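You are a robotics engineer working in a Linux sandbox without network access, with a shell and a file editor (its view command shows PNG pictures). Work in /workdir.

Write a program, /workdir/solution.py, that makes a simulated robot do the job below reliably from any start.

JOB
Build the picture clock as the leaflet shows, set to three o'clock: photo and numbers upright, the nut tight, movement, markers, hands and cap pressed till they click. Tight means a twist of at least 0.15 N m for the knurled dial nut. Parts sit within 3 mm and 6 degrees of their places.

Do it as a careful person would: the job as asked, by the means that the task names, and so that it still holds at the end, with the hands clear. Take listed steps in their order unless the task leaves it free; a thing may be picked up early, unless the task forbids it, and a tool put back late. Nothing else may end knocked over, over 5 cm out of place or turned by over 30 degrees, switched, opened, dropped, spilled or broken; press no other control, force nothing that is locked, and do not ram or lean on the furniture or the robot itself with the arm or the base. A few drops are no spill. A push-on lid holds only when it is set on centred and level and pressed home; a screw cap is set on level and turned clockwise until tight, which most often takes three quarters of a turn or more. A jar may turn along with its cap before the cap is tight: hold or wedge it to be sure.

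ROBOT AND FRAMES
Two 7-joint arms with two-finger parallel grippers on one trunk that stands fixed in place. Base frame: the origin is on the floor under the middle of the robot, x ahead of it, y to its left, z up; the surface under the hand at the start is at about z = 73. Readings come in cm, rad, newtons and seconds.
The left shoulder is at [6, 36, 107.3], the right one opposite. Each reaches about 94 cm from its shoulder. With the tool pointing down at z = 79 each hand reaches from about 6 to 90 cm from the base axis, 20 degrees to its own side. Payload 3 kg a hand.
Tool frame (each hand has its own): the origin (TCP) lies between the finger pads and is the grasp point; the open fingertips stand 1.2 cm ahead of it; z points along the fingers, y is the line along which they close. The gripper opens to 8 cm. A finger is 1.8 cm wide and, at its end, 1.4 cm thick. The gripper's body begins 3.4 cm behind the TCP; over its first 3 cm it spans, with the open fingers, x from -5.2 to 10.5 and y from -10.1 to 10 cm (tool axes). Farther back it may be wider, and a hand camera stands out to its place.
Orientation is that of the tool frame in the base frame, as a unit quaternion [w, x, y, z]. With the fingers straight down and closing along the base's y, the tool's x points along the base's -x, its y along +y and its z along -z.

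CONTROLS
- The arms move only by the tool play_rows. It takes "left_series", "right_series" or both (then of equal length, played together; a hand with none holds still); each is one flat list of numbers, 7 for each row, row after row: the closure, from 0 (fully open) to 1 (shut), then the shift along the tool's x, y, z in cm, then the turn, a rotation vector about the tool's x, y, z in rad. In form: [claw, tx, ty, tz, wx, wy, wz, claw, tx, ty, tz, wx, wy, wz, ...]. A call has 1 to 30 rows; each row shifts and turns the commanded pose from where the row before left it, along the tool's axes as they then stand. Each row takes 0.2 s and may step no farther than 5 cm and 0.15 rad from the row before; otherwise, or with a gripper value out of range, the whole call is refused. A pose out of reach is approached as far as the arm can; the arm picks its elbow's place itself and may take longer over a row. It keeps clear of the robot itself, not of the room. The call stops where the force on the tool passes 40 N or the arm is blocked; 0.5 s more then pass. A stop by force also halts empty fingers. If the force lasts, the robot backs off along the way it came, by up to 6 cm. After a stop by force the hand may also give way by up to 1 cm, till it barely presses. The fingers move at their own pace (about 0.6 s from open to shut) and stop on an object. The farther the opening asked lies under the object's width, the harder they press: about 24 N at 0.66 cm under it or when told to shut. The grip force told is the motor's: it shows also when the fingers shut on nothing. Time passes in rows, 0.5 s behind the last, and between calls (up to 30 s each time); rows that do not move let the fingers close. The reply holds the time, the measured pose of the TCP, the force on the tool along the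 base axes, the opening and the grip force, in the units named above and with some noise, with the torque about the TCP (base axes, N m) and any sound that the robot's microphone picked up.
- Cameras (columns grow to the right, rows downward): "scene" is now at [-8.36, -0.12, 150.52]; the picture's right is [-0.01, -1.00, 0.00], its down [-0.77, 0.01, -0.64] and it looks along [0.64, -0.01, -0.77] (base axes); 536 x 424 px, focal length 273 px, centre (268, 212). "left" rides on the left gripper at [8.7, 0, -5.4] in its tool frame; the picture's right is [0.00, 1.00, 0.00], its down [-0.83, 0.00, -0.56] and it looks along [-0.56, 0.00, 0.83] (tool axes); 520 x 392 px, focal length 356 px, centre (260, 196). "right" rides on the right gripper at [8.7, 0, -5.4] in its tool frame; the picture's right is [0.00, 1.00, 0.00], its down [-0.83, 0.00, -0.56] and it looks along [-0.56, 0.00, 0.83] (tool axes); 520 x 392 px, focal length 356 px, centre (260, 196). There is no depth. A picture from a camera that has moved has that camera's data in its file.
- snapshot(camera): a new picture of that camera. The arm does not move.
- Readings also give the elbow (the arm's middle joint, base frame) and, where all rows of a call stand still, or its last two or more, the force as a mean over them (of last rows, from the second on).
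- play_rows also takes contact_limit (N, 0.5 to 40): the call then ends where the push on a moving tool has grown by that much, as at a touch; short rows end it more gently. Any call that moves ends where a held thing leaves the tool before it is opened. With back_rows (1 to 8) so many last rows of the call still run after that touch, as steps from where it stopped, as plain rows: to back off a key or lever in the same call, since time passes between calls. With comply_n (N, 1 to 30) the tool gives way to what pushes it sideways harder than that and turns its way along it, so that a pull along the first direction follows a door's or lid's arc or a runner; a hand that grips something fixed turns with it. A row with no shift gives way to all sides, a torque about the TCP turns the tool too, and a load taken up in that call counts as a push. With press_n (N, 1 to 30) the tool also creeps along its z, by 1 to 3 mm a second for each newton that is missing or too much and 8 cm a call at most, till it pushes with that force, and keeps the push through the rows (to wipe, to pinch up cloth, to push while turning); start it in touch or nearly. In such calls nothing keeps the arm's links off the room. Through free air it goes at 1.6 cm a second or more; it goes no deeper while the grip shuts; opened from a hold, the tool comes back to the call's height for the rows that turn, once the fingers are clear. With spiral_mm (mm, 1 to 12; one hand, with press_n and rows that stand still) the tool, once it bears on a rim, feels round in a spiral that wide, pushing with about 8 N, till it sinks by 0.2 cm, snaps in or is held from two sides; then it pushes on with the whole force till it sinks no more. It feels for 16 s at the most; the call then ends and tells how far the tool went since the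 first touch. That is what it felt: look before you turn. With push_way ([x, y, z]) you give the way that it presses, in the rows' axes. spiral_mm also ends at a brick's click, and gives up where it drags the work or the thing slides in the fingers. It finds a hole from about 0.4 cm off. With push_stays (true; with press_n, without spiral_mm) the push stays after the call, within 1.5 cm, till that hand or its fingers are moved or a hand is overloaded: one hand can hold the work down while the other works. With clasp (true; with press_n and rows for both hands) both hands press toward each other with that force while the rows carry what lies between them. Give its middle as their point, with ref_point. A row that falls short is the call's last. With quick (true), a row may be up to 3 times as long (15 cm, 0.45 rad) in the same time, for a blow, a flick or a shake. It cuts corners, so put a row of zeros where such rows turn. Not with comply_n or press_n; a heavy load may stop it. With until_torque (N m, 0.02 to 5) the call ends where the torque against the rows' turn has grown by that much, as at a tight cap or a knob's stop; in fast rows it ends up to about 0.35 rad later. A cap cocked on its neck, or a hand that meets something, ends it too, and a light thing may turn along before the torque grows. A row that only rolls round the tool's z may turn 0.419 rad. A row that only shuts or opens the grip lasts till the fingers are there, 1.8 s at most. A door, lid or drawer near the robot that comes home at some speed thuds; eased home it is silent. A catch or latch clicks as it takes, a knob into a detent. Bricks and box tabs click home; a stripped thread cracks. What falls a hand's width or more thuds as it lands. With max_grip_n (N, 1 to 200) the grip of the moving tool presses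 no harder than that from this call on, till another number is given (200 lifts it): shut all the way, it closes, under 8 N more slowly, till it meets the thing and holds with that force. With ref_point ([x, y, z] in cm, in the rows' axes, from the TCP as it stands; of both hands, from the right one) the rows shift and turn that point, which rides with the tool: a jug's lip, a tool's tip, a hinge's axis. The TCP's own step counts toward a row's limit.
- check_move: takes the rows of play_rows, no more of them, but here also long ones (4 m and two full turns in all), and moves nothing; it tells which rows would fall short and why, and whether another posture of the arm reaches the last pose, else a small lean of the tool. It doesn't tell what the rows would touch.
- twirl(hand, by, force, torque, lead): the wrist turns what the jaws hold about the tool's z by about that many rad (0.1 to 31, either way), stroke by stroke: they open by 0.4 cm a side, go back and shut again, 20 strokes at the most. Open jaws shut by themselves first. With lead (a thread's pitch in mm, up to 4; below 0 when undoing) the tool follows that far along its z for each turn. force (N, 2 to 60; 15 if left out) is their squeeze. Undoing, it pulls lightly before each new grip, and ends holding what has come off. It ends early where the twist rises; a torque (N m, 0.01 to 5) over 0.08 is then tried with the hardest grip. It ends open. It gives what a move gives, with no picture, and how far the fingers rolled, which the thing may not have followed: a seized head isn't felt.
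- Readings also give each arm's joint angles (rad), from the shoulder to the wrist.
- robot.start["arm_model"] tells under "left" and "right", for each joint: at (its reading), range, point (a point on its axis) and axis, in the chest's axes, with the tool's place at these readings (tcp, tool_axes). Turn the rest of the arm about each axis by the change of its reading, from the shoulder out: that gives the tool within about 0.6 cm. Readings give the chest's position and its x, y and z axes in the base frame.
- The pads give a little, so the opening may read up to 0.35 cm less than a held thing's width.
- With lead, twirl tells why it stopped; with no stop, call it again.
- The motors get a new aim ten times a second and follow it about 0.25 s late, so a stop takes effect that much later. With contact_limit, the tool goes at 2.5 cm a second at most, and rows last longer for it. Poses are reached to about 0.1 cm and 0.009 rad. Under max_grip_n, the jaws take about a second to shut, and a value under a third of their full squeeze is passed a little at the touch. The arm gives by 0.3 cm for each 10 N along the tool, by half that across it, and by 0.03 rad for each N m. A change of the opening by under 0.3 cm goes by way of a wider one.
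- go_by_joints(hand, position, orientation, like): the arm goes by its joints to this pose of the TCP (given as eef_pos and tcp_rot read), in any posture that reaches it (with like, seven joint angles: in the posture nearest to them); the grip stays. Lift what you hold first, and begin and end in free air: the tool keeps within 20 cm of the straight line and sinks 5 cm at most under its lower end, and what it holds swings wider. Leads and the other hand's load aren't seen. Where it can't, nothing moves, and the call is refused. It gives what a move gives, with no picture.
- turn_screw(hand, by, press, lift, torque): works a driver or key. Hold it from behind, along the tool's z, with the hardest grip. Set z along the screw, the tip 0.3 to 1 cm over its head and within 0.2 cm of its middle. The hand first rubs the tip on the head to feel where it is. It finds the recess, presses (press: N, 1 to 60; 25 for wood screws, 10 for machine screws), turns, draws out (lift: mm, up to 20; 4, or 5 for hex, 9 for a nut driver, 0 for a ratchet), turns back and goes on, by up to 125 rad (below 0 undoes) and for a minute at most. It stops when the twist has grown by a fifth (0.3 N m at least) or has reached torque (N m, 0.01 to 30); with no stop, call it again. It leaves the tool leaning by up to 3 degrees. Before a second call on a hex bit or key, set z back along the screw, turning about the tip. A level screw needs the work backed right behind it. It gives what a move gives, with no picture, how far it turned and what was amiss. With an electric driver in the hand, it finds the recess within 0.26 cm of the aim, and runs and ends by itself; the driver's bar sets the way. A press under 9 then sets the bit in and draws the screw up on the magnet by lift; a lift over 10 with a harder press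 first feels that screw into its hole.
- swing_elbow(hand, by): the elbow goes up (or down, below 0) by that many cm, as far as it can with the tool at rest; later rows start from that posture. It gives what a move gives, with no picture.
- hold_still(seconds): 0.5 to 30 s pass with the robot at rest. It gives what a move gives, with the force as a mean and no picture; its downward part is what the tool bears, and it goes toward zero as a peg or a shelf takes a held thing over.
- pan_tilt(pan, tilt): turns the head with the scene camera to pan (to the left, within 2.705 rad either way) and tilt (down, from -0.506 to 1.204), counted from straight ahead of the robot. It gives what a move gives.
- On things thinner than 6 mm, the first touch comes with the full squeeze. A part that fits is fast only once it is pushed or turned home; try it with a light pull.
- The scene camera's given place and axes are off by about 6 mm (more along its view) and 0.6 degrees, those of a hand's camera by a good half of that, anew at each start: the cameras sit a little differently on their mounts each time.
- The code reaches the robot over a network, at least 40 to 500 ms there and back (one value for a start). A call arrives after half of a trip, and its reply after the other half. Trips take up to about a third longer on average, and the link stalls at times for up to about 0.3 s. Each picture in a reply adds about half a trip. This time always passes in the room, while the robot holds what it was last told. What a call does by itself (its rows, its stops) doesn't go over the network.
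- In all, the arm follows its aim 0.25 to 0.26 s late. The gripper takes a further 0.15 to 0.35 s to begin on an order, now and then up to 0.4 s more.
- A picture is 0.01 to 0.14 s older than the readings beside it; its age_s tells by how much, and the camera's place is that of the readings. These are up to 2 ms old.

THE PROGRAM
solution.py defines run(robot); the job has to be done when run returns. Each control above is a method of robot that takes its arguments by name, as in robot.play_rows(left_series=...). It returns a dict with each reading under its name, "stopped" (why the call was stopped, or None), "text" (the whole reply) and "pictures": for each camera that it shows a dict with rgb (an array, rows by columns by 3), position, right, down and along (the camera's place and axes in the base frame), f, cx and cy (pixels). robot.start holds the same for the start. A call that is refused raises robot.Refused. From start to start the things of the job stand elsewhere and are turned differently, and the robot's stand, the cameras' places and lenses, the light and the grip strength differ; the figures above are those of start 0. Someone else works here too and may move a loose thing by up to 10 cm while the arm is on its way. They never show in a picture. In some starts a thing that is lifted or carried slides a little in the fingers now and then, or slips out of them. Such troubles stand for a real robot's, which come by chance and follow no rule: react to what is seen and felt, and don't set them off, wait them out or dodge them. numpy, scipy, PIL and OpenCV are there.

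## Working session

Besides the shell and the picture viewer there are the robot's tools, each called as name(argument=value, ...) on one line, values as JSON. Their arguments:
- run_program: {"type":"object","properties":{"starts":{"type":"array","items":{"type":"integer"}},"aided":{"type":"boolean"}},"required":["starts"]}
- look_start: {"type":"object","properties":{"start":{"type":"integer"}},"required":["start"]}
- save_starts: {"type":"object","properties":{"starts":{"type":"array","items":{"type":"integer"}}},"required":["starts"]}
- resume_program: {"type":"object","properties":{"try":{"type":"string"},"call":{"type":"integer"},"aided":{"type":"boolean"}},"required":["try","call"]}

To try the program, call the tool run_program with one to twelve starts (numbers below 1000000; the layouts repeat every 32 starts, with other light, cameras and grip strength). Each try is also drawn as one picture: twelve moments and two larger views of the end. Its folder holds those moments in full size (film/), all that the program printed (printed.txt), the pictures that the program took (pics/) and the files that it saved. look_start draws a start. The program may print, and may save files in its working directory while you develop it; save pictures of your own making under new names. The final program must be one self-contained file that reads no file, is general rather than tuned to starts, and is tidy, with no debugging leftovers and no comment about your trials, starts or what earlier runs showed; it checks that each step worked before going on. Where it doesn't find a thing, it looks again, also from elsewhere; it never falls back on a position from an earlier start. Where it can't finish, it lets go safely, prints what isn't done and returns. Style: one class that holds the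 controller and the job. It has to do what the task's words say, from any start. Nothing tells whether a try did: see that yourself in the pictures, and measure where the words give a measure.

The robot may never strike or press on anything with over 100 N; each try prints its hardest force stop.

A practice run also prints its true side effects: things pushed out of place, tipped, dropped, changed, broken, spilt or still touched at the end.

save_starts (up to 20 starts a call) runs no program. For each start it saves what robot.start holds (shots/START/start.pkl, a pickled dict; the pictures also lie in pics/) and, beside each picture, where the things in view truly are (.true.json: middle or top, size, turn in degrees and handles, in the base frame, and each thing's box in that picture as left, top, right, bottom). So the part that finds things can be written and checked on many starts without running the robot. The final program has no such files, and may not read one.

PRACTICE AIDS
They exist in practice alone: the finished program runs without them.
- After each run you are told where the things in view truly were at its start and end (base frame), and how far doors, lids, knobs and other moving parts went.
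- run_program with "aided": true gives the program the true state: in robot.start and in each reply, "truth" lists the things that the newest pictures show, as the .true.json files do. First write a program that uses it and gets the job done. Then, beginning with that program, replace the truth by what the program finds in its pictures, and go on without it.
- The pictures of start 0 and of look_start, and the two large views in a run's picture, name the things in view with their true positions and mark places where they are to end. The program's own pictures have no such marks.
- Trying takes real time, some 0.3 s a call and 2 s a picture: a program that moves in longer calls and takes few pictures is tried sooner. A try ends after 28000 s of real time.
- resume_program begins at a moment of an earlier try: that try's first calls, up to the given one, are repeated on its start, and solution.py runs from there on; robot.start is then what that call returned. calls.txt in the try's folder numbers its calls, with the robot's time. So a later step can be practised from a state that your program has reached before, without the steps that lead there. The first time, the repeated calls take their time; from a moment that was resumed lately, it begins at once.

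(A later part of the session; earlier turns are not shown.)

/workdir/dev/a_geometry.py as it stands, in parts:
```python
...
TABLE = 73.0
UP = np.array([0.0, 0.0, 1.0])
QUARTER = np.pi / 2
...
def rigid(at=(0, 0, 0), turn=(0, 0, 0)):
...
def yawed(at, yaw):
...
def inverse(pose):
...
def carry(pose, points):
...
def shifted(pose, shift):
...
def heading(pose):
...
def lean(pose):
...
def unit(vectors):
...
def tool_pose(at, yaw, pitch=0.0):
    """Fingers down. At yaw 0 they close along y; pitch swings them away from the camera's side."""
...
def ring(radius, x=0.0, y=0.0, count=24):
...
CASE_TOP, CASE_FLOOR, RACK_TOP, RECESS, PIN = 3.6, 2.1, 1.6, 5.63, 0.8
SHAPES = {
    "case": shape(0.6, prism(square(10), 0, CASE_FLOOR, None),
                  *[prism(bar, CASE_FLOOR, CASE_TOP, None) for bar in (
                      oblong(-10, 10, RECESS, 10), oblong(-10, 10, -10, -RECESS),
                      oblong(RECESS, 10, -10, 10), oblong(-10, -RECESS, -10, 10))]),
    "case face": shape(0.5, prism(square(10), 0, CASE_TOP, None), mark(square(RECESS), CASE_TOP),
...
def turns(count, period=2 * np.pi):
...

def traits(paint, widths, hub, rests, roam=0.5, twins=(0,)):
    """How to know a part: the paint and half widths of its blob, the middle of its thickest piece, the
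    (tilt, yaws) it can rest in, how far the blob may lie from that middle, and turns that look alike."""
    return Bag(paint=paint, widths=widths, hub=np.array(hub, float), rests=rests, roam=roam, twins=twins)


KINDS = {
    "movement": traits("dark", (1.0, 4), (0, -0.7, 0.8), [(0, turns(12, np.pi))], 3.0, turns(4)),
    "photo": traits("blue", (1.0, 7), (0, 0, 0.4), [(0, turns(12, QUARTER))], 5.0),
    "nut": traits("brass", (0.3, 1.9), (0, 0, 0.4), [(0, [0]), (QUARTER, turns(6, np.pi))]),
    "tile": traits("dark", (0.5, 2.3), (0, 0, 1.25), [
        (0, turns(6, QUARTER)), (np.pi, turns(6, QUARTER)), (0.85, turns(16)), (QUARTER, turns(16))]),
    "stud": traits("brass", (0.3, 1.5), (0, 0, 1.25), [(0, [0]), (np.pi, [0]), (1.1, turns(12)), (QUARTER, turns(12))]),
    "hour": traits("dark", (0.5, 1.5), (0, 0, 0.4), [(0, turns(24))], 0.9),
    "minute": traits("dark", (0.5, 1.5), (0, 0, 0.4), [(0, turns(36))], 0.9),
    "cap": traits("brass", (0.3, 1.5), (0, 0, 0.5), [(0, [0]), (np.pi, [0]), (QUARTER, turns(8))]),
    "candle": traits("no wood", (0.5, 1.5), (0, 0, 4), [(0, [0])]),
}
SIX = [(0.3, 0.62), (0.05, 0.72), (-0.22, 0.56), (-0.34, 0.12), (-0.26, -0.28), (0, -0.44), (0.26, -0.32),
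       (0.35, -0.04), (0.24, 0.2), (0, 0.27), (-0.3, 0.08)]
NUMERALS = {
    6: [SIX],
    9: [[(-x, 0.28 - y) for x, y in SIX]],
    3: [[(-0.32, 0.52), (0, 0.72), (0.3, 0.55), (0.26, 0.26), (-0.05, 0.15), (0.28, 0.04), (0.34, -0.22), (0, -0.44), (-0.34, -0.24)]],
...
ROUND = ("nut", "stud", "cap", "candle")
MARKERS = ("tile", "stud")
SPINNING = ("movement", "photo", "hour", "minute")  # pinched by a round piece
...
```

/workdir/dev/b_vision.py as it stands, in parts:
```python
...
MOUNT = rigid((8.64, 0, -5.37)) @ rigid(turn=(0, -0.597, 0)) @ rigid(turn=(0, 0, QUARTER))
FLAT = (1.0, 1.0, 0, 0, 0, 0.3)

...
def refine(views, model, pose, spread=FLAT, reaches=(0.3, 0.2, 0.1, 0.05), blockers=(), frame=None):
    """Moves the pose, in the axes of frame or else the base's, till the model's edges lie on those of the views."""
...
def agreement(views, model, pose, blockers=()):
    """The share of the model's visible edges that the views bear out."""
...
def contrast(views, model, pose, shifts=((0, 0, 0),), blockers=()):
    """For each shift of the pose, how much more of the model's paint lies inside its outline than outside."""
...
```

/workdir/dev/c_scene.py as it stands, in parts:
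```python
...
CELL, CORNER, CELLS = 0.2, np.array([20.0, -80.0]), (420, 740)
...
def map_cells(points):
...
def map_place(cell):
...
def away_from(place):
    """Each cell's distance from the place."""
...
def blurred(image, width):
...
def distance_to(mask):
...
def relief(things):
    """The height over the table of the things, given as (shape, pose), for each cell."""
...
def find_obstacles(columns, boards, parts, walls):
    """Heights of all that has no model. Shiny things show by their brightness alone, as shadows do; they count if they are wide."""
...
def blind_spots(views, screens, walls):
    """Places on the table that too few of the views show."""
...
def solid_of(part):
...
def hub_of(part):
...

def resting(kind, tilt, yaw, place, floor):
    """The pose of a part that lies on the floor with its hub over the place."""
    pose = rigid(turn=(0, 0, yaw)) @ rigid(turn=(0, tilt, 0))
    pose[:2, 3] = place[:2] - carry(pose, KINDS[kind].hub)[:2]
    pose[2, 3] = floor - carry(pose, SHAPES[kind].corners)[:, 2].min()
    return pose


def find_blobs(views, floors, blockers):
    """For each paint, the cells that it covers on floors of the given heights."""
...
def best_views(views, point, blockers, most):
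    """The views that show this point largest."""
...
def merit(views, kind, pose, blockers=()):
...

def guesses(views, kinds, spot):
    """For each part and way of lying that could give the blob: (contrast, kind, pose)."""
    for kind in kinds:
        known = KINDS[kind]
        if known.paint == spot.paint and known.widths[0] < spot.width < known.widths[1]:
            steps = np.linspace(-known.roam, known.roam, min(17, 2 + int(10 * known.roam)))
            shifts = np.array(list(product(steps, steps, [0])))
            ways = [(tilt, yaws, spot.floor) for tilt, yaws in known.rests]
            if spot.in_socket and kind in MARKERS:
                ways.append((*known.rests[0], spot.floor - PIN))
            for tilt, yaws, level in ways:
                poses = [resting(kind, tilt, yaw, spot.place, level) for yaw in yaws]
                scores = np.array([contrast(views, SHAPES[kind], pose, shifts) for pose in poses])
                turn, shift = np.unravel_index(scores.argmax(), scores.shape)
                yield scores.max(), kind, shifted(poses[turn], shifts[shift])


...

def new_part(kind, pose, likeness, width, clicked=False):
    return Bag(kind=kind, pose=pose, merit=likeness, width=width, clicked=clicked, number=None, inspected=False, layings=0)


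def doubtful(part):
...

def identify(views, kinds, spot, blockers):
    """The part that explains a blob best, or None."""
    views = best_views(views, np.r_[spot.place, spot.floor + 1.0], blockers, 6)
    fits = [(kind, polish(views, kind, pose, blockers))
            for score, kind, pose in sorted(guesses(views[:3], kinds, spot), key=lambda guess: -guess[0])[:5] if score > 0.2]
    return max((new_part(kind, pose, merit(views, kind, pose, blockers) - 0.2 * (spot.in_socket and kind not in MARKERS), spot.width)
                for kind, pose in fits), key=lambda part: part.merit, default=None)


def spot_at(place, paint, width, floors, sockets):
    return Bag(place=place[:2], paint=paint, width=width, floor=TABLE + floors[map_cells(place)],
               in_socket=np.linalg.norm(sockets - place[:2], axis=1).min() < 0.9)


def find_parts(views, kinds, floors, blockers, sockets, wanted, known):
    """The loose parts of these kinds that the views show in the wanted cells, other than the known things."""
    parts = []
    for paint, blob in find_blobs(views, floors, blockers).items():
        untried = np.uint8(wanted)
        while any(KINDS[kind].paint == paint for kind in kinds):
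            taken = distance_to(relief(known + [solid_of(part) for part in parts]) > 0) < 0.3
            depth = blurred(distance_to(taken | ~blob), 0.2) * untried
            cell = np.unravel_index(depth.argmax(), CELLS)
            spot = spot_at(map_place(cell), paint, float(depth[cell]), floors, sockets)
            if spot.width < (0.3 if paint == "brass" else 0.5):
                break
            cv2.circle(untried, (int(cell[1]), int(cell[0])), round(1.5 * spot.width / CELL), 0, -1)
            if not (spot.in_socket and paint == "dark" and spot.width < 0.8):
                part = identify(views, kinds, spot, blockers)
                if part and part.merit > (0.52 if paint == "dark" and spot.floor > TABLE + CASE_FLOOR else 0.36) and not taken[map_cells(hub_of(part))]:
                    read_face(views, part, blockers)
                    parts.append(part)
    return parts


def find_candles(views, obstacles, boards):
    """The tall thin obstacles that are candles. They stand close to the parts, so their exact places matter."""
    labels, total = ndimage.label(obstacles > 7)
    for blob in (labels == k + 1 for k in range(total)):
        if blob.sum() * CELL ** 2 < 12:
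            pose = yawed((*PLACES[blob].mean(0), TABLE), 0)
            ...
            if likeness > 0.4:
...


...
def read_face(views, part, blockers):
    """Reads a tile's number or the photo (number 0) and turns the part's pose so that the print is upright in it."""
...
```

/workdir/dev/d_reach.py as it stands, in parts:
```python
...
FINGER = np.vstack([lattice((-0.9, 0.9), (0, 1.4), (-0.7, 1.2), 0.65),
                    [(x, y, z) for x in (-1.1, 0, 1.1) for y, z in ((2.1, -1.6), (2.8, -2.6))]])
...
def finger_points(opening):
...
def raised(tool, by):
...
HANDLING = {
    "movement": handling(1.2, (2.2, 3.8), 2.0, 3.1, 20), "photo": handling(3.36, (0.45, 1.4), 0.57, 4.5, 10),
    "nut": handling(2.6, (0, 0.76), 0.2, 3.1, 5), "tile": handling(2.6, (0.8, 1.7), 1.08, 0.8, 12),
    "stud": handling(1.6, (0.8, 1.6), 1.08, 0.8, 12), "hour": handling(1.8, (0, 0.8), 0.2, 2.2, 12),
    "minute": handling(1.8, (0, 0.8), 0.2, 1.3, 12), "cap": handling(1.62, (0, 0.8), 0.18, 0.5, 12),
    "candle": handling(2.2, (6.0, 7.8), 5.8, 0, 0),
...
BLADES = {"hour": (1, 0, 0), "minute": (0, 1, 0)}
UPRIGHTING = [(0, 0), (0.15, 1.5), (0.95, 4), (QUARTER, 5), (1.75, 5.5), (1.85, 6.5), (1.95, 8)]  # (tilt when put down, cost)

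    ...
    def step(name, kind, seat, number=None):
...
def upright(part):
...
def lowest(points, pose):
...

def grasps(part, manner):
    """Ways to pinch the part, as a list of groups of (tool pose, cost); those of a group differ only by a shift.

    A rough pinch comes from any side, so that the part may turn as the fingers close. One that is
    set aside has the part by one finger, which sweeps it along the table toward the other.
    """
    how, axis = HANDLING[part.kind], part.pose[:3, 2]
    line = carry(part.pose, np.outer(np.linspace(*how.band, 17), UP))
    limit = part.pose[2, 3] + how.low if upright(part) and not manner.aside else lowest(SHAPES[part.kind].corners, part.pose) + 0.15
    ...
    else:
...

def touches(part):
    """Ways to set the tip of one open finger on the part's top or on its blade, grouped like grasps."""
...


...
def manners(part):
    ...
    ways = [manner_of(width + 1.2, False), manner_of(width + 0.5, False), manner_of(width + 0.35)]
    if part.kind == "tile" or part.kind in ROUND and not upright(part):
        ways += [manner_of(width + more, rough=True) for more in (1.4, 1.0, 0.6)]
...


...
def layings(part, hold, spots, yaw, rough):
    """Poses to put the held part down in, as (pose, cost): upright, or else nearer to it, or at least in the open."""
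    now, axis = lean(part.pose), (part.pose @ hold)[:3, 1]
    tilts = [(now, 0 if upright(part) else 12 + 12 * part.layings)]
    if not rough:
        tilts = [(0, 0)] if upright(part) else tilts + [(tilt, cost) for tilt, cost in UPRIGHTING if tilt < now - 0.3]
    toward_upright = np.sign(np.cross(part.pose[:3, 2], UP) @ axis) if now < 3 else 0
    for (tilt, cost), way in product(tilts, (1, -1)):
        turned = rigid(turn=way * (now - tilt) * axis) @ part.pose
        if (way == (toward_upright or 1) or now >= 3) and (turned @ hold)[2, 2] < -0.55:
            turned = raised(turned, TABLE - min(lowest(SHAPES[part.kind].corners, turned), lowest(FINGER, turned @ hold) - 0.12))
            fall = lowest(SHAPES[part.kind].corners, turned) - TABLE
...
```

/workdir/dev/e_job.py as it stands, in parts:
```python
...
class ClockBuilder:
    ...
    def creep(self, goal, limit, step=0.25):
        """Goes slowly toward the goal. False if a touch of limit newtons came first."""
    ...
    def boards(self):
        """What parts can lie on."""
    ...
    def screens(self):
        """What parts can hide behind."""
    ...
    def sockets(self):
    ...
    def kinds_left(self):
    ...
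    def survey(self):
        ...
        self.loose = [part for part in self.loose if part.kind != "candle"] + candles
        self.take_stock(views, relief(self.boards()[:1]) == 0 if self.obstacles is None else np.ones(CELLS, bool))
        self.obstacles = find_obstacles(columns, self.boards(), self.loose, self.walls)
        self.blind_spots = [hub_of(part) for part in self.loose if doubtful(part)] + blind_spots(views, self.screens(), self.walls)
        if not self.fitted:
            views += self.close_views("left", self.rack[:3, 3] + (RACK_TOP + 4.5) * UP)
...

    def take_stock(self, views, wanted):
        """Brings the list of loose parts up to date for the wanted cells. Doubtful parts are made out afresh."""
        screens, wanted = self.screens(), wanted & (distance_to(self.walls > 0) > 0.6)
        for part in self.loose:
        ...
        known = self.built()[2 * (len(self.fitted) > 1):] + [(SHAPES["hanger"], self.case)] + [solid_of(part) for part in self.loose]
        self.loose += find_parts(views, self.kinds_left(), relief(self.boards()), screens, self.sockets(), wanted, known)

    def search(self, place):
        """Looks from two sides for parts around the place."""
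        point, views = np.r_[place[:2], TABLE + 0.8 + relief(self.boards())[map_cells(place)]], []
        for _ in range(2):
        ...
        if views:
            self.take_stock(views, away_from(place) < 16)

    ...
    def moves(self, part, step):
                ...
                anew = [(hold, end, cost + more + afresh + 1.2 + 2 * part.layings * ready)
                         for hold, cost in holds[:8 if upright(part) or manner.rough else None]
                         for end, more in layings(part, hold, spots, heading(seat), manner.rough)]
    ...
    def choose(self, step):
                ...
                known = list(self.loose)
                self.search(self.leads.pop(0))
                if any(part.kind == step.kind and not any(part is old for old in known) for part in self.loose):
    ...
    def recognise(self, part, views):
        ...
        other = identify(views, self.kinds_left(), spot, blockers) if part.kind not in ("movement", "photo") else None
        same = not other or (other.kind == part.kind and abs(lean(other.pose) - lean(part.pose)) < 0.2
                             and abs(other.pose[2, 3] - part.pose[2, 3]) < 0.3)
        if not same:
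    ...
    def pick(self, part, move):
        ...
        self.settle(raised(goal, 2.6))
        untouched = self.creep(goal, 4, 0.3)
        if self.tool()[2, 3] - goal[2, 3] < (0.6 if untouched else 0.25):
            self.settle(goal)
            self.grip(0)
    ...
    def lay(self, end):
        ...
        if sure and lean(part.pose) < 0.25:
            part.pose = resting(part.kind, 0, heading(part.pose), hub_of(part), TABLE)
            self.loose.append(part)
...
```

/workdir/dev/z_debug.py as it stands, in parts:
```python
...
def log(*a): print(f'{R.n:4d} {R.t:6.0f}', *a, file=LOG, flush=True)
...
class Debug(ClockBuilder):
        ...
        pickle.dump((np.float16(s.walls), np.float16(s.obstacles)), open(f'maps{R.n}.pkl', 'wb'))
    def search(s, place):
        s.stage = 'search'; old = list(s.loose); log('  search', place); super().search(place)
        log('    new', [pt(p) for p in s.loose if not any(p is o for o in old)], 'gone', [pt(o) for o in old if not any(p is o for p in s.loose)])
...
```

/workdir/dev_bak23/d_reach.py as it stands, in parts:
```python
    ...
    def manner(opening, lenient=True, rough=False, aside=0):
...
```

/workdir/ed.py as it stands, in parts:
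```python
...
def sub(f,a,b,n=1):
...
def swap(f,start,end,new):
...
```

View /workdir/v/a.png

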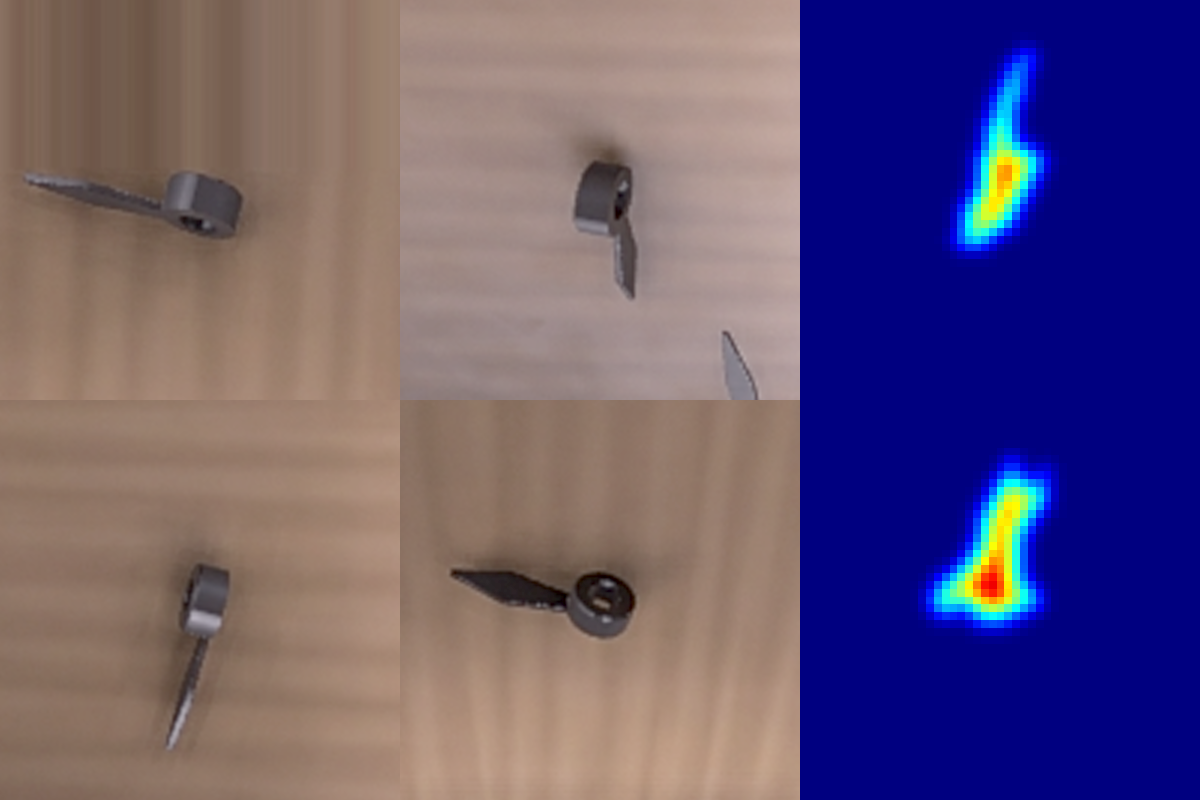

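```bash
cd /workdir; python - <<'E'
from ed import *
swap('a','def traits(','SIX = ','''def traits(paint, widths, hub, rests, roam=0.5, twins=(0,)):
    """How to know a part: the paint and half widths of its blob, the middle of its thickest piece, the
    (tilt, spins, yaws) it can rest in, how far the blob may lie from that middle, and turns that look alike."""
    return Bag(paint=paint, widths=widths, hub=np.array(hub, float), rests=rests, roam=roam, twins=twins)


def either_face(yaws):
    return [(0, [0], yaws), (np.pi, [0], yaws)]


KINDS = {
    "movement": traits("dark", (1.0, 4), (0, -0.7, 0.8), [(0, [0], turns(12, np.pi))], 3.0, turns(4)),
    "photo": traits("blue", (1.0, 7), (0, 0, 0.4), [(0, [0], turns(12, QUARTER))], 5.0),
    "nut": traits("brass", (0.3, 1.9), (0, 0, 0.4), [(0, [0], [0]), (QUARTER, [0], turns(6, np.pi))]),
    "tile": traits("dark", (0.5, 2.3), (0, 0, 1.25),
                   either_face(turns(6, QUARTER)) + [(0.85, [0], turns(16)), (QUARTER, [0], turns(16))], 1.0),
    "stud": traits("brass", (0.3, 1.5), (0, 0, 1.25), either_face([0]) + [(1.1, [0], turns(12)), (QUARTER, [0], turns(12))]),
    "hour": traits("dark", (0.5, 1.5), (0, 0, 0.4), either_face(turns(24)) + [(QUARTER, (1.45, -1.45), turns(24))], 0.9),
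    "minute": traits("dark", (0.5, 1.5), (0, 0, 0.4), either_face(turns(36)) + [(QUARTER, (-0.13, 3.27), turns(36))], 0.9),
    "cap": traits("brass", (0.3, 1.5), (0, 0, 0.5), either_face([0]) + [(QUARTER, [0], turns(8))]),
    "candle": traits("no wood", (0.5, 1.5), (0, 0, 4), [(0, [0], [0])]),
}
''')
sub('b','FLAT = (1.0, 1.0, 0, 0, 0, 0.3)','FLAT, FREE = (1.0, 1.0, 0, 0, 0, 0.3), (1.0, 1.0, 0.5, 0.3, 0.3, 0.3)')
sub('c','''def resting(kind, tilt, yaw, place, floor):
    """The pose of a part that lies on the floor with its hub over the place."""
    pose = rigid(turn=(0, 0, yaw)) @ rigid(turn=(0, tilt, 0))
''','''def resting(kind, tilt, spin, yaw, place, floor):
    """The pose of a part that lies on the floor with its hub over the place."""
    pose = rigid(turn=(0, 0, yaw)) @ rigid(turn=(0, tilt, 0)) @ rigid(turn=(0, 0, spin))
''')
swap('c','def guesses(','def new_part(','''def guesses(views, kinds, spot, leans):
    """For each part and way of lying that could give the blob: (contrast, kind, pose)."""
    for kind in kinds:
        known = KINDS[kind]
        if known.paint == spot.paint and known.widths[0] < spot.width < known.widths[1]:
            steps = np.linspace(-known.roam, known.roam, min(17, 2 + int(10 * known.roam)))
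            shifts = np.array(list(product(steps, steps, [0])))
            rests = known.rests + [(tilt, known.rests[0][2], turns(8)) for tilt in (0.15, 0.35, 0.6) if leans]
            ways = list(product(rests, {spot.floor, TABLE} if leans else [spot.floor]))
            if spot.in_socket and kind in MARKERS:
                ways.append((rests[0], spot.floor - PIN))
            for (tilt, spins, yaws), level in ways:
                poses = [resting(kind, tilt, spin, yaw, spot.place, level) for spin in spins for yaw in yaws]
                scores = np.array([contrast(views, SHAPES[kind], pose, shifts) for pose in poses])
                turn, shift = np.unravel_index(scores.argmax(), scores.shape)
                yield scores.max(), kind, shifted(poses[turn], shifts[shift])


def polish(views, kind, pose, spread, blockers):
    """The best fit near the pose. A large part is also tried shifted, and in the turns that look alike."""
    model, known = SHAPES[kind], KINDS[kind]

    def best_of(starts):
        return max((refine(views, model, start, spread, blockers=blockers) for start in starts),
                   key=lambda fit: agreement(views, model, fit, blockers))

    pose = best_of([pose])
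    for _ in range(2 * (known.roam > 1)):
        pose = best_of([shifted(pose, (x, y, 0)) for x, y in [(0, 0), *ring(0.7, count=6)]])
        pose = best_of([pose @ rigid(known.hub) @ yawed((0, 0, 0), turn) @ rigid(-known.hub) for turn in known.twins])
    return pose


''')
swap('c','def identify(','def spot_at(','''def identify(views, kinds, spot, blockers, leaners=()):
    """The part that explains a blob best, or None. If none does well, the kinds named as leaners may be propped on something."""
    views, parts = best_views(views, np.r_[spot.place, spot.floor + 1.0], blockers, 6), []
    for tried, leans in ((kinds, False), (leaners, True)):
        if all(part.merit < 0.62 for part in parts):
            for score, kind, pose in sorted(guesses(views[:3], tried, spot, leans), key=lambda guess: -guess[0])[:5]:
                if score > 0.2:
                    pose = polish(views, kind, pose, FREE if leans else FLAT, blockers)
                    doubt = 0.2 * (spot.in_socket and kind not in MARKERS) + 0.1 * leans
                    parts.append(new_part(kind, pose, merit(views, kind, pose, blockers) - doubt, spot.width))
    return max(parts, key=lambda part: part.merit, default=None)


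''')
swap('c','def find_parts(','def find_candles(','''def find_parts(views, kinds, leaners, floors, blockers, sockets, wanted, known):
    """The loose parts of these kinds that the views show in the wanted cells, other than the known things; and poor fits."""
    parts, riddles = [], []
    for paint, blob in find_blobs(views, floors, blockers).items():
        untried = np.uint8(wanted)
        while any(KINDS[kind].paint == paint for kind in kinds):
            taken = distance_to(relief(known + [solid_of(part) for part in parts]) > 0) < 0.3
            depth = blurred(distance_to(taken | ~blob), 0.2) * untried
            cell = np.unravel_index(depth.argmax(), CELLS)
            spot = spot_at(map_place(cell), paint, float(depth[cell]), floors, sockets)
            if spot.width < (0.3 if paint == "brass" else 0.5):
                break
            cv2.circle(untried, (int(cell[1]), int(cell[0])), round(1.5 * spot.width / CELL), 0, -1)
            empty_socket = spot.in_socket and paint == "dark" and spot.width < 0.8
            part = None if empty_socket else identify(views, kinds, spot, blockers, leaners)
            if part and not taken[map_cells(hub_of(part))]:
                read_face(views, part, blockers)
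                enough = 0.52 if paint == "dark" and spot.floor > TABLE + CASE_FLOOR else 0.36
                (parts if part.merit > enough else riddles).append(part)
    return parts, riddles


def apart(places, most):
    """The first few of the places that one look can't take in together."""
    kept = []
    for place in places:
        if len(kept) < most and all(np.linalg.norm(place[:2] - other[:2]) > 9 for other in kept):
            kept.append(place)
    return kept


''')
sub('e','''        self.take_stock(views, relief(self.boards()[:1]) == 0 if self.obstacles is None else np.ones(CELLS, bool))
        self.obstacles = find_obstacles(columns, self.boards(), self.loose, self.walls)
        self.blind_spots = [hub_of(part) for part in self.loose if doubtful(part)] + blind_spots(views, self.screens(), self.walls)
''','''        riddles = self.take_stock(views, relief(self.boards()[:1]) == 0 if self.obstacles is None else np.ones(CELLS, bool))
        self.obstacles = find_obstacles(columns, self.boards(), self.loose, self.walls)
        unclear = sorted(riddles + [part for part in self.loose if doubtful(part)], key=lambda part: -part.merit)
        self.blind_spots = apart(map(hub_of, unclear), 6) + blind_spots(views, self.screens(), self.walls)
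''')
sub('e','''    def take_stock(self, views, wanted):
        """Brings the list of loose parts up to date for the wanted cells. Doubtful parts are made out afresh."""
''','''    def take_stock(self, views, wanted, leaners=()):
        """Brings the list of loose parts up to date for the wanted cells. Returns the fits that were too poor for it."""
''')
sub('e','''        self.loose += find_parts(views, self.kinds_left(), relief(self.boards()), screens, self.sockets(), wanted, known)

    def search(self, place):
        """Looks from two sides for parts around the place."""
''','''        parts, riddles = find_parts(views, self.kinds_left(), leaners, relief(self.boards()), screens, self.sockets(), wanted, known)
        self.loose += parts
        return riddles

    def search(self, place, kind):
        """Looks from two sides for parts around the place, and hardest for those of this kind."""
''')
sub('e','self.take_stock(views, away_from(place) < 16)','self.take_stock(views, away_from(place) < 16, [kind])')
sub('e','self.search(self.leads.pop(0))','self.search(self.leads.pop(0), step.kind)')
sub('e','resting(part.kind, 0, heading(part.pose)','resting(part.kind, 0, 0, heading(part.pose)')
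sub('e','''        same = not other or (other.kind == part.kind and abs(lean(other.pose) - lean(part.pose)) < 0.2
''','''        same = not other or (other.kind == part.kind and other.pose[:3, 2] @ part.pose[:3, 2] > 0.96
''')
sub('e','holds[:8 if upright(part) or manner.rough else None]','holds[:8 if lean(part.pose) < 0.7 or manner.rough else None]')
sub('e','''        untouched = self.creep(goal, 4, 0.3)
        if self.tool()[2, 3] - goal[2, 3] < (0.6 if untouched else 0.25):
''','''        untouched = self.creep(raised(goal, 0.2), 4, 0.3)
        if self.tool()[2, 3] - goal[2, 3] < (0.8 if untouched else 0.25):
''')
sub('z','''    def search(s, place):
        s.stage = 'search'; old = list(s.loose); log('  search', place); super().search(place)''','''    def search(s, place, kind):
        s.stage = 'search'; old = list(s.loose); log('  search', place); super().search(place, kind)''')
swap('d','''    how, axis = HANDLING[part.kind], part.pose[:3, 2]
''','def touches(','''    how, axis, corners = HANDLING[part.kind], part.pose[:3, 2], SHAPES[part.kind].corners
    floor, tilted = lowest(corners, part.pose), abs(axis[2]) < 0.95 and not manner.rough
    by_its_top = not manner.aside and (upright(part) or part.kind in SPINNING and axis[2] > -0.4 and not manner.rough)
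    frame = part.pose if by_its_top else yawed((0, 0, floor), np.arctan2(axis[1], axis[0]) if tilted else heading(part.pose))
    pose = inverse(frame) @ part.pose
    line = carry(pose, np.outer(np.linspace(*how.band, 17), UP))
    count = 4 if part.kind == "tile" and not manner.rough else 48 if manner.lenient else 24
    pitches = (0, -0.2, 0.2, -0.35, 0.35, -0.5, 0.5, 0.6, -0.65, -0.8) if upright(part) or manner.aside else \\
        np.arange(-1.5, 1.55, 0.1) if by_its_top else np.arange(-0.88, 0.6, 0.08)
    groups = []
    for yaw, pitch in product(turns(2 if tilted and not by_its_top else count), pitches):
        tool, limit = tool_pose(line[8], yaw, pitch), how.low if by_its_top else 0.15
        cost = (2.5 if by_its_top or manner.rough else 0.5) * abs(pitch) + 6 * abs((frame @ tool)[2, 1])
        if manner.rough:
            across = carry(inverse(tool) @ pose, corners)[:, 1]
            spare = manner.opening - np.ptp(across)
            tool = tool @ rigid((0, (across.min() + across.max() + manner.aside * (spare - 0.5)) / 2, 0))
            cost += abs(np.sin(2 * yaw)) if spare > 0.3 else np.inf
        if part.kind in BLADES:
            toward_camera = tool_pose((0, 0, 0), yaw)[:3, 0] @ pose[:3, :3] @ BLADES[part.kind]
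            cost += 0.8 * (1 - toward_camera) if abs(toward_camera) > 0.6 else 3
            cost += 0 if by_its_top or manner.rough or abs(toward_camera) > 0.95 else np.inf
            limit += 0.1 * (abs(toward_camera) <= 0.6)
        if cost < np.inf and (frame @ tool)[2, 2] < -0.6:
            tool = raised(tool, max(limit - lowest(FINGER, tool), -0.3))
            groups.append([(frame @ slid, cost + more) for slid, more in slides(tool, yaw, line)
                           if lowest(finger_points(manner.opening), frame @ slid) > floor + 0.12][:6])
    return [group for group in groups if group]


''')
sub('d','''def grasps(part, manner):
    """Ways to pinch the part, as a list of groups of (tool pose, cost); those of a group differ only by a shift.

    A rough pinch''','''def slides(tool, yaw, line):
    """Level shifts of the tool that keep enough of the line between its pads, as (tool pose, cost); the best first."""
    found = []
    for slide in np.linspace(-1.6, 1.6, 17):
        slid = shifted(tool, slide * np.array([np.cos(yaw), np.sin(yaw), 0]))
        x, _, z = ((line - slid[:3, 3]) @ slid[:3, :3]).T
        pinched = (np.abs(x) < 0.75) & (z < 1.2)
        length = pinched.mean() * np.linalg.norm(line[-1] - line[0])
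        if length > 0.28:
            found.append((slid, 4 * max(0, 0.55 - length) + 0.8 * abs(x[pinched].mean()) + 2 * max(0, z[pinched].mean() - 0.9)))
    return sorted(found, key=lambda grasp: grasp[1])


def grasps(part, manner):
    """Ways to pinch the part, as a list of groups of (tool pose, cost); those of a group differ only by a shift.

    A part that stands upright, or has a wide foot, is taken by its top; another one wherever it lies free.
    A rough pinch''')
sub('d','if part.kind == "tile" or part.kind in ROUND and not upright(part):','if part.kind == "tile" or part.kind in (*ROUND, *BLADES) and not upright(part):')
sub('d','UPRIGHTING = [(0, 0), (0.15, 1.5), (0.95, 4), (QUARTER, 5),','UPRIGHTING = [(0, 0), (0.15, 1.5), (0.55, 3.5), (0.95, 4), (1.3, 4.5), (QUARTER, 5),')
sub('d','''    now, axis = lean(part.pose), (part.pose @ hold)[:3, 1]
''','''    now, closing = lean(part.pose), (part.pose @ hold)[:3, 1]
''')
sub('d','''    toward_upright = np.sign(np.cross(part.pose[:3, 2], UP) @ axis) if now < 3 else 0
    for (tilt, cost), way in product(tilts, (1, -1)):
        turned = rigid(turn=way * (now - tilt) * axis) @ part.pose
        if (way == (toward_upright or 1) or now >= 3) and (turned @ hold)[2, 2] < -0.55:
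''','''    for (tilt, cost), axis in product(tilts, (closing, -closing) if now > 3 else [unit(np.cross(part.pose[:3, 2], UP))]):
        turned = rigid(turn=(now - tilt) * axis) @ part.pose
        if (turned @ hold)[2, 2] < -0.55:
''')
E
cat dev/q51.py
```

```text
exec(open('/workdir/dev/dl.py').read())
def tp(p): return f'[{p[0,3]:.2f} {p[1,3]:.2f} {p[2,3]:.2f} y{np.degrees(np.arctan2(-p[0,1],p[1,1])):.0f} p{np.degrees(np.arcsin(p[2,0])):.0f}]'
b=mapped(44); b.loose=[]; b.fitted=b.steps[:2]
for kind,step in (('nut',2),('tile',3),('hour',15)):
  for at in [(28.5,-38.8),(24,-36),(24,-25),(24,-10),(24,10),(24,25),(26,-48)]:
    p=new_part(kind,yawed((*at,TABLE),0.3),.8,1); p.number=b.steps[step].number; b.loose=[p]; t=time.time()
    m=next(b.moves(p,b.steps[step]),None)
    print(kind,at,m and (m.hand,m.final,round(m.cost,1),m.lenient,tp(p.pose@m.hold),posture(m.hand,(p.pose@m.hold)[None]).slack),f'{time.time()-t:.1f}')
```

```bash
cd /workdir; ls; wc -l dev/?_*.py; cat mk.sh; cat dev/q51.py; cat dev/dl.py
```

```text
dev
dev_bak20
dev_bak21
dev_bak22
dev_bak23
dev_bak24
dev_bak25
ed.py
lg.sh
mk.sh
mkexp.py
pics
runs
shots
solution.py
start0
v
   230 dev/a_geometry.py
   227 dev/b_vision.py
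   418 dev/c_scene.py
   306 dev/d_reach.py
   789 dev/e_job.py
    15 dev/x_hand.py
   116 dev/z_debug.py
  2101 total
#!/bin/bash
# mk.sh [dev [run call] | final]
cd /workdir
if [ "$1" = final ]; then cat dev/[a-e]_*.py | grep -v '#DBG' > solution.py
else cat dev/[a-e]_*.py dev/z_debug.py > solution.py
 [ -n "$2" ] && sed -i "s/^RESUME = None/RESUME = ('$2', $3)/" solution.py
fi
python -c "import ast;ast.parse(open('/workdir/solution.py').read())"; wc -l solution.py
exec(open('/workdir/dev/dl.py').read())
def tp(p): return f'[{p[0,3]:.2f} {p[1,3]:.2f} {p[2,3]:.2f} y{np.degrees(np.arctan2(-p[0,1],p[1,1])):.0f} p{np.degrees(np.arcsin(p[2,0])):.0f}]'
b=mapped(44); b.loose=[]; b.fitted=b.steps[:2]
for kind,step in (('nut',2),('tile',3),('hour',15)):
  for at in [(28.5,-38.8),(24,-36),(24,-25),(24,-10),(24,10),(24,25),(26,-48)]:
    p=new_part(kind,yawed((*at,TABLE),0.3),.8,1); p.number=b.steps[step].number; b.loose=[p]; t=time.time()
    m=next(b.moves(p,b.steps[step]),None)
    print(kind,at,m and (m.hand,m.final,round(m.cost,1),m.lenient,tp(p.pose@m.hold),posture(m.hand,(p.pose@m.hold)[None]).slack),f'{time.time()-t:.1f}')
import os; os.environ['OMP_NUM_THREADS']='1'; os.environ['OPENBLAS_NUM_THREADS']='1'
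import glob,pickle,json,time,sys
for f in sorted(glob.glob('/workdir/dev/[a-e]_*.py')): exec(compile(open(f).read(),f,'exec'))
cv2.setNumThreads(1)
_mv=make_view
def make_view(p,h,w,c):
    if 'tool' not in p: p=dict(p,tool=rigid(p['position'],Rotation.from_matrix(np.array([p[k] for k in ('right','down','along')]).T).as_rotvec())@inverse(MOUNT))
    return _mv(p,h,w,c)
START0=pickle.load(open('/workdir/shots/0/start.pkl','rb'))
log=dp=true_near=pp=tp=pt=lambda *a: ""
np.set_printoptions(precision=3,suppress=True,linewidth=170)
STARTS=[32,33,35,41,42,43,49,54,56,58,59,61]
def survey(s):
    S=pickle.load(open(sorted(glob.glob(f'/workdir/runs/*_start{s}/survey.pkl'))[-1],'rb'))
    cams={h:Bag(fault=np.eye(4),wood=wood_hue([v['pic'] for v in S if v['hand']==h])) for h in ('left','right')}
    V=[make_view(v['pic'],v['hand'],v['read'][v['hand']+'_width'],cams[v['hand']]) for v in S]
    T={}
    for v in S:
        for t in v['truth'] or []: T[(t['name'],tuple(t['centre']))]=t
    return V,list(T.values()),cams
def old(f,hand,cam,width=8.0): return make_view(pickle.load(open(f,'rb'))['pic'],hand,width,cam)
def show(view,items,k=2,box=None,gamma=.8):
    im=cv2.resize(view.rgb[...,::-1],None,fx=k,fy=k,interpolation=cv2.INTER_CUBIC); im=np.uint8(255*(im/255.)**gamma); mid=None
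    for m,p in items:
        e=trace(view,SHAPES[m] if isinstance(m,str) else m,p)
        for u,v in e.pixels: cv2.circle(im,(int(round((u+.5)*k-.5)),int(round((v+.5)*k-.5))),1 if k>2.5 else 0,(0,0,255),-1)
        if mid is None: mid=project(view,carry(p,(SHAPES[m] if isinstance(m,str) else m).middle))*k
    if box: im=cv2.getRectSubPix(im,(box,box),(float(mid[0]),float(mid[1])))
    return im
def sheet(ims,n,name='a'):
    ims=list(ims); ims+=[ims[0]*0]*(-len(ims)%n)
    cv2.imwrite(f'/workdir/v/{name}.png',np.vstack([np.hstack(ims[i:i+n]) for i in range(0,len(ims),n)]))
def heat(a,lo,hi): return cv2.applyColorMap(np.uint8(255*ramp(a,lo,hi))[::-1,::-1],cv2.COLORMAP_JET)
def boards(s):
    V,T,cams=survey(s); f=f'/workdir/v/b{s}.pkl'
    if os.path.exists(f):
        case,rack,faults=pickle.load(open(f,'rb'))
        for h in cams: cams[h].fault=faults[h]
        for v in V: aim_view(v,faults[v.hand])
    else:
        case=find_board(V,list(TILE_HOLES.values())+STUD_HOLES,CASE_TOP,QUARTER)
        rack=find_board(V,RACK_ROUND_HOLES+RACK_SQUARE_HOLES,RACK_TOP,np.pi)
        case,rack=calibrate(V,[(SHAPES['case face'],case),(SHAPES['rack'],rack)],cams)
        case=upright_case(V,case)
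        rack=max((rack,rack@yawed((0,0,0),np.pi)),key=lambda p:agreement(V,SHAPES['rack'],p))
        pickle.dump((case,rack,{h:cams[h].fault for h in cams}),open(f,'wb'))
    return V,T,cams,case,rack

def kind_of(n):
    for k,w in [('movement','movement'),('photo','photo'),('nut','dial nut'),('tile','tile'),('stud','stud'),('hour','hour hand'),('minute','minute'),('cap','center cap')]:
        if w in n: return k
def centre(p): return carry(p.pose,SHAPES[p.kind].middle)
def socks(case,rack): return np.vstack([carry(P,np.c_[H,np.zeros(len(H))])[:,:2] for P,H in [(case,list(TILE_HOLES.values())+STUD_HOLES),(rack,RACK_ROUND_HOLES+RACK_SQUARE_HOLES)]])
def judge(P,T):
    used=set(); good=[]; errs=[]
    for t in T:
        k=kind_of(t['name'])
        if not k: continue
        d=[np.hypot(*(centre(p)[:2]-t['centre'][:2])) for p in P]; i=int(np.argmin(d)); p=P[i]
        if d[i]>(3 if k in('hour','minute','movement') else 1.2): print('   MISS',k,t['centre'],t.get('tilt')); continue
        used.add(i); per={'tile':90,'photo':90}.get(k,360); dy=0 if k in('stud','nut','cap') or t['tilt']>5 else wrap(np.degrees(heading(p.pose))-t['yaw'],per)
        if p.kind!=k or abs(np.degrees(lean(p.pose))-t['tilt'])>8 or d[i]>.25 or abs(dy)>4: print('   BAD',k,t['centre'],t['tilt'],'->',p.kind,round(np.degrees(lean(p.pose))),round(d[i],2),round(dy),round(p.merit,2),p.views,getattr(p,'rivals',''))
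        else: good.append(p.merit); errs.append(d[i])
    print('   extra',[(p.kind,round(np.degrees(lean(p.pose))),*map(round,centre(p)[:2]),round(float(p.merit),2)) for i,p in enumerate(P) if i not in used])
    print('   good',len(good),np.sort(good)[:4].round(2),'err',np.max(errs).round(2))
from PIL import Image
def contexts(run):
    f=open(glob.glob(f'/workdir/runs/{run}*/ctx.pkl')[0],'rb'); out=[]
    while True:
        try: out.append(pickle.load(f))
        except EOFError: return out
def view_of(run,c,off=0):
    d=glob.glob(f'/workdir/runs/{run}*')[0]; fs=sorted(glob.glob(f"{d}/pics/*_{c['hand']}.json"),key=lambda f:int(f.split('/')[-1].split('_')[0]))
    f=min(fs,key=lambda f:100*np.abs(np.array(json.load(open(f))['position'])-c['told'][:3,3]).max()+1e-3*abs(int(f.split('/')[-1].split('_')[0])-c['n']))[:-5]
    pic=json.load(open(f+'.json')); pic['rgb']=np.array(Image.open(f+'.png').convert('RGB'))
    T=c['told']; assert np.abs(T[:3,3]-pic['position']).max()<.05
    pic.update(position=T[:3,3],right=T[:3,0],down=T[:3,1],along=T[:3,2])
    if 'tool' in c: pic['tool']=c['tool']
    return make_view(pic,c['hand'],c['width'],c['state']['cameras'][c['hand']])
def builder(c):
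    b=ClockBuilder(Bag(start=START0)); vars(b).update(c['state']); return b
def label(im,t): cv2.putText(im,str(t),(3,14),0,.5,(0,255,0),1); return im
def scan_of(run,n=28):
    d=glob.glob(f'/workdir/runs/{run}*')[0]; P=[]
    for f in [f for f in sorted(glob.glob(d+'/pics/*.json'),key=lambda f:int(f.split('/')[-1].split('_')[0])) if '/000_' not in f and 'true' not in f][:n]:
        pic=json.load(open(f)); pic['rgb']=np.array(Image.open(f[:-5]+'.png').convert('RGB')); P.append(('left' if 'left' in f else 'right',pic))
    cams={h:Bag(fault=np.eye(4),wood=wood_hue([p for k,p in P[:28] if k==h])) for h in SIDES}
    return [make_view(p,h,8,cams[h]) for h,p in P],cams
def scanned(run,n=28):
    V,cams=scan_of(run,n); b=ClockBuilder(Bag(start=START0)); b.cameras=cams; f=f'/workdir/v/sc{run}.pkl'
    if os.path.exists(f):
        b.case,b.rack,b.cameras=pickle.load(open(f,'rb')); b.steps=leaflet_steps(b.case)
        for v in V: aim_view(v,b.cameras[v.hand].fault)
    else:
        b.find_boards(V[:28]); pickle.dump((b.case,b.rack,b.cameras),open(f,'wb'))
        for v in V: aim_view(v,b.cameras[v.hand].fault)
    return V,b

def truth_of(run):
    f=open(glob.glob(f'/workdir/runs/{run}*/truth.pkl')[0],'rb'); T={}
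    while True:
        try: n,ts=pickle.load(f)
        except EOFError: return list(T.values())
        for t in ts:
            if not any(k[0]==t['name'] and np.linalg.norm(np.subtract(k[1],t['centre']))<.5 for k in T): T[(t['name'],tuple(t['centre']))]=t
NEW=[40,44,45,46,47,48,50,51,52,53,55,57]
def mapped(s):
    b=ClockBuilder(Bag(start=START0)); b.case,b.rack,b.walls,o,b.loose,C,b.leaflet=(pickle.load(open(f'/workdir/v/n{s}.pkl','rb'))+(np.eye(4),))[:7]
    b.walls,o=(np.pad(a,((CELLS[0]-len(a),0),(0,0))) for a in (b.walls,o))
    b.obstacles=np.where(distance_to(relief(map(solid_of,C))>0)<1.6,b.walls,o); b.loose+=C; b.candle_homes=[c.pose[:2,3] for c in C]
    b.steps=leaflet_steps(b.case); return b
```

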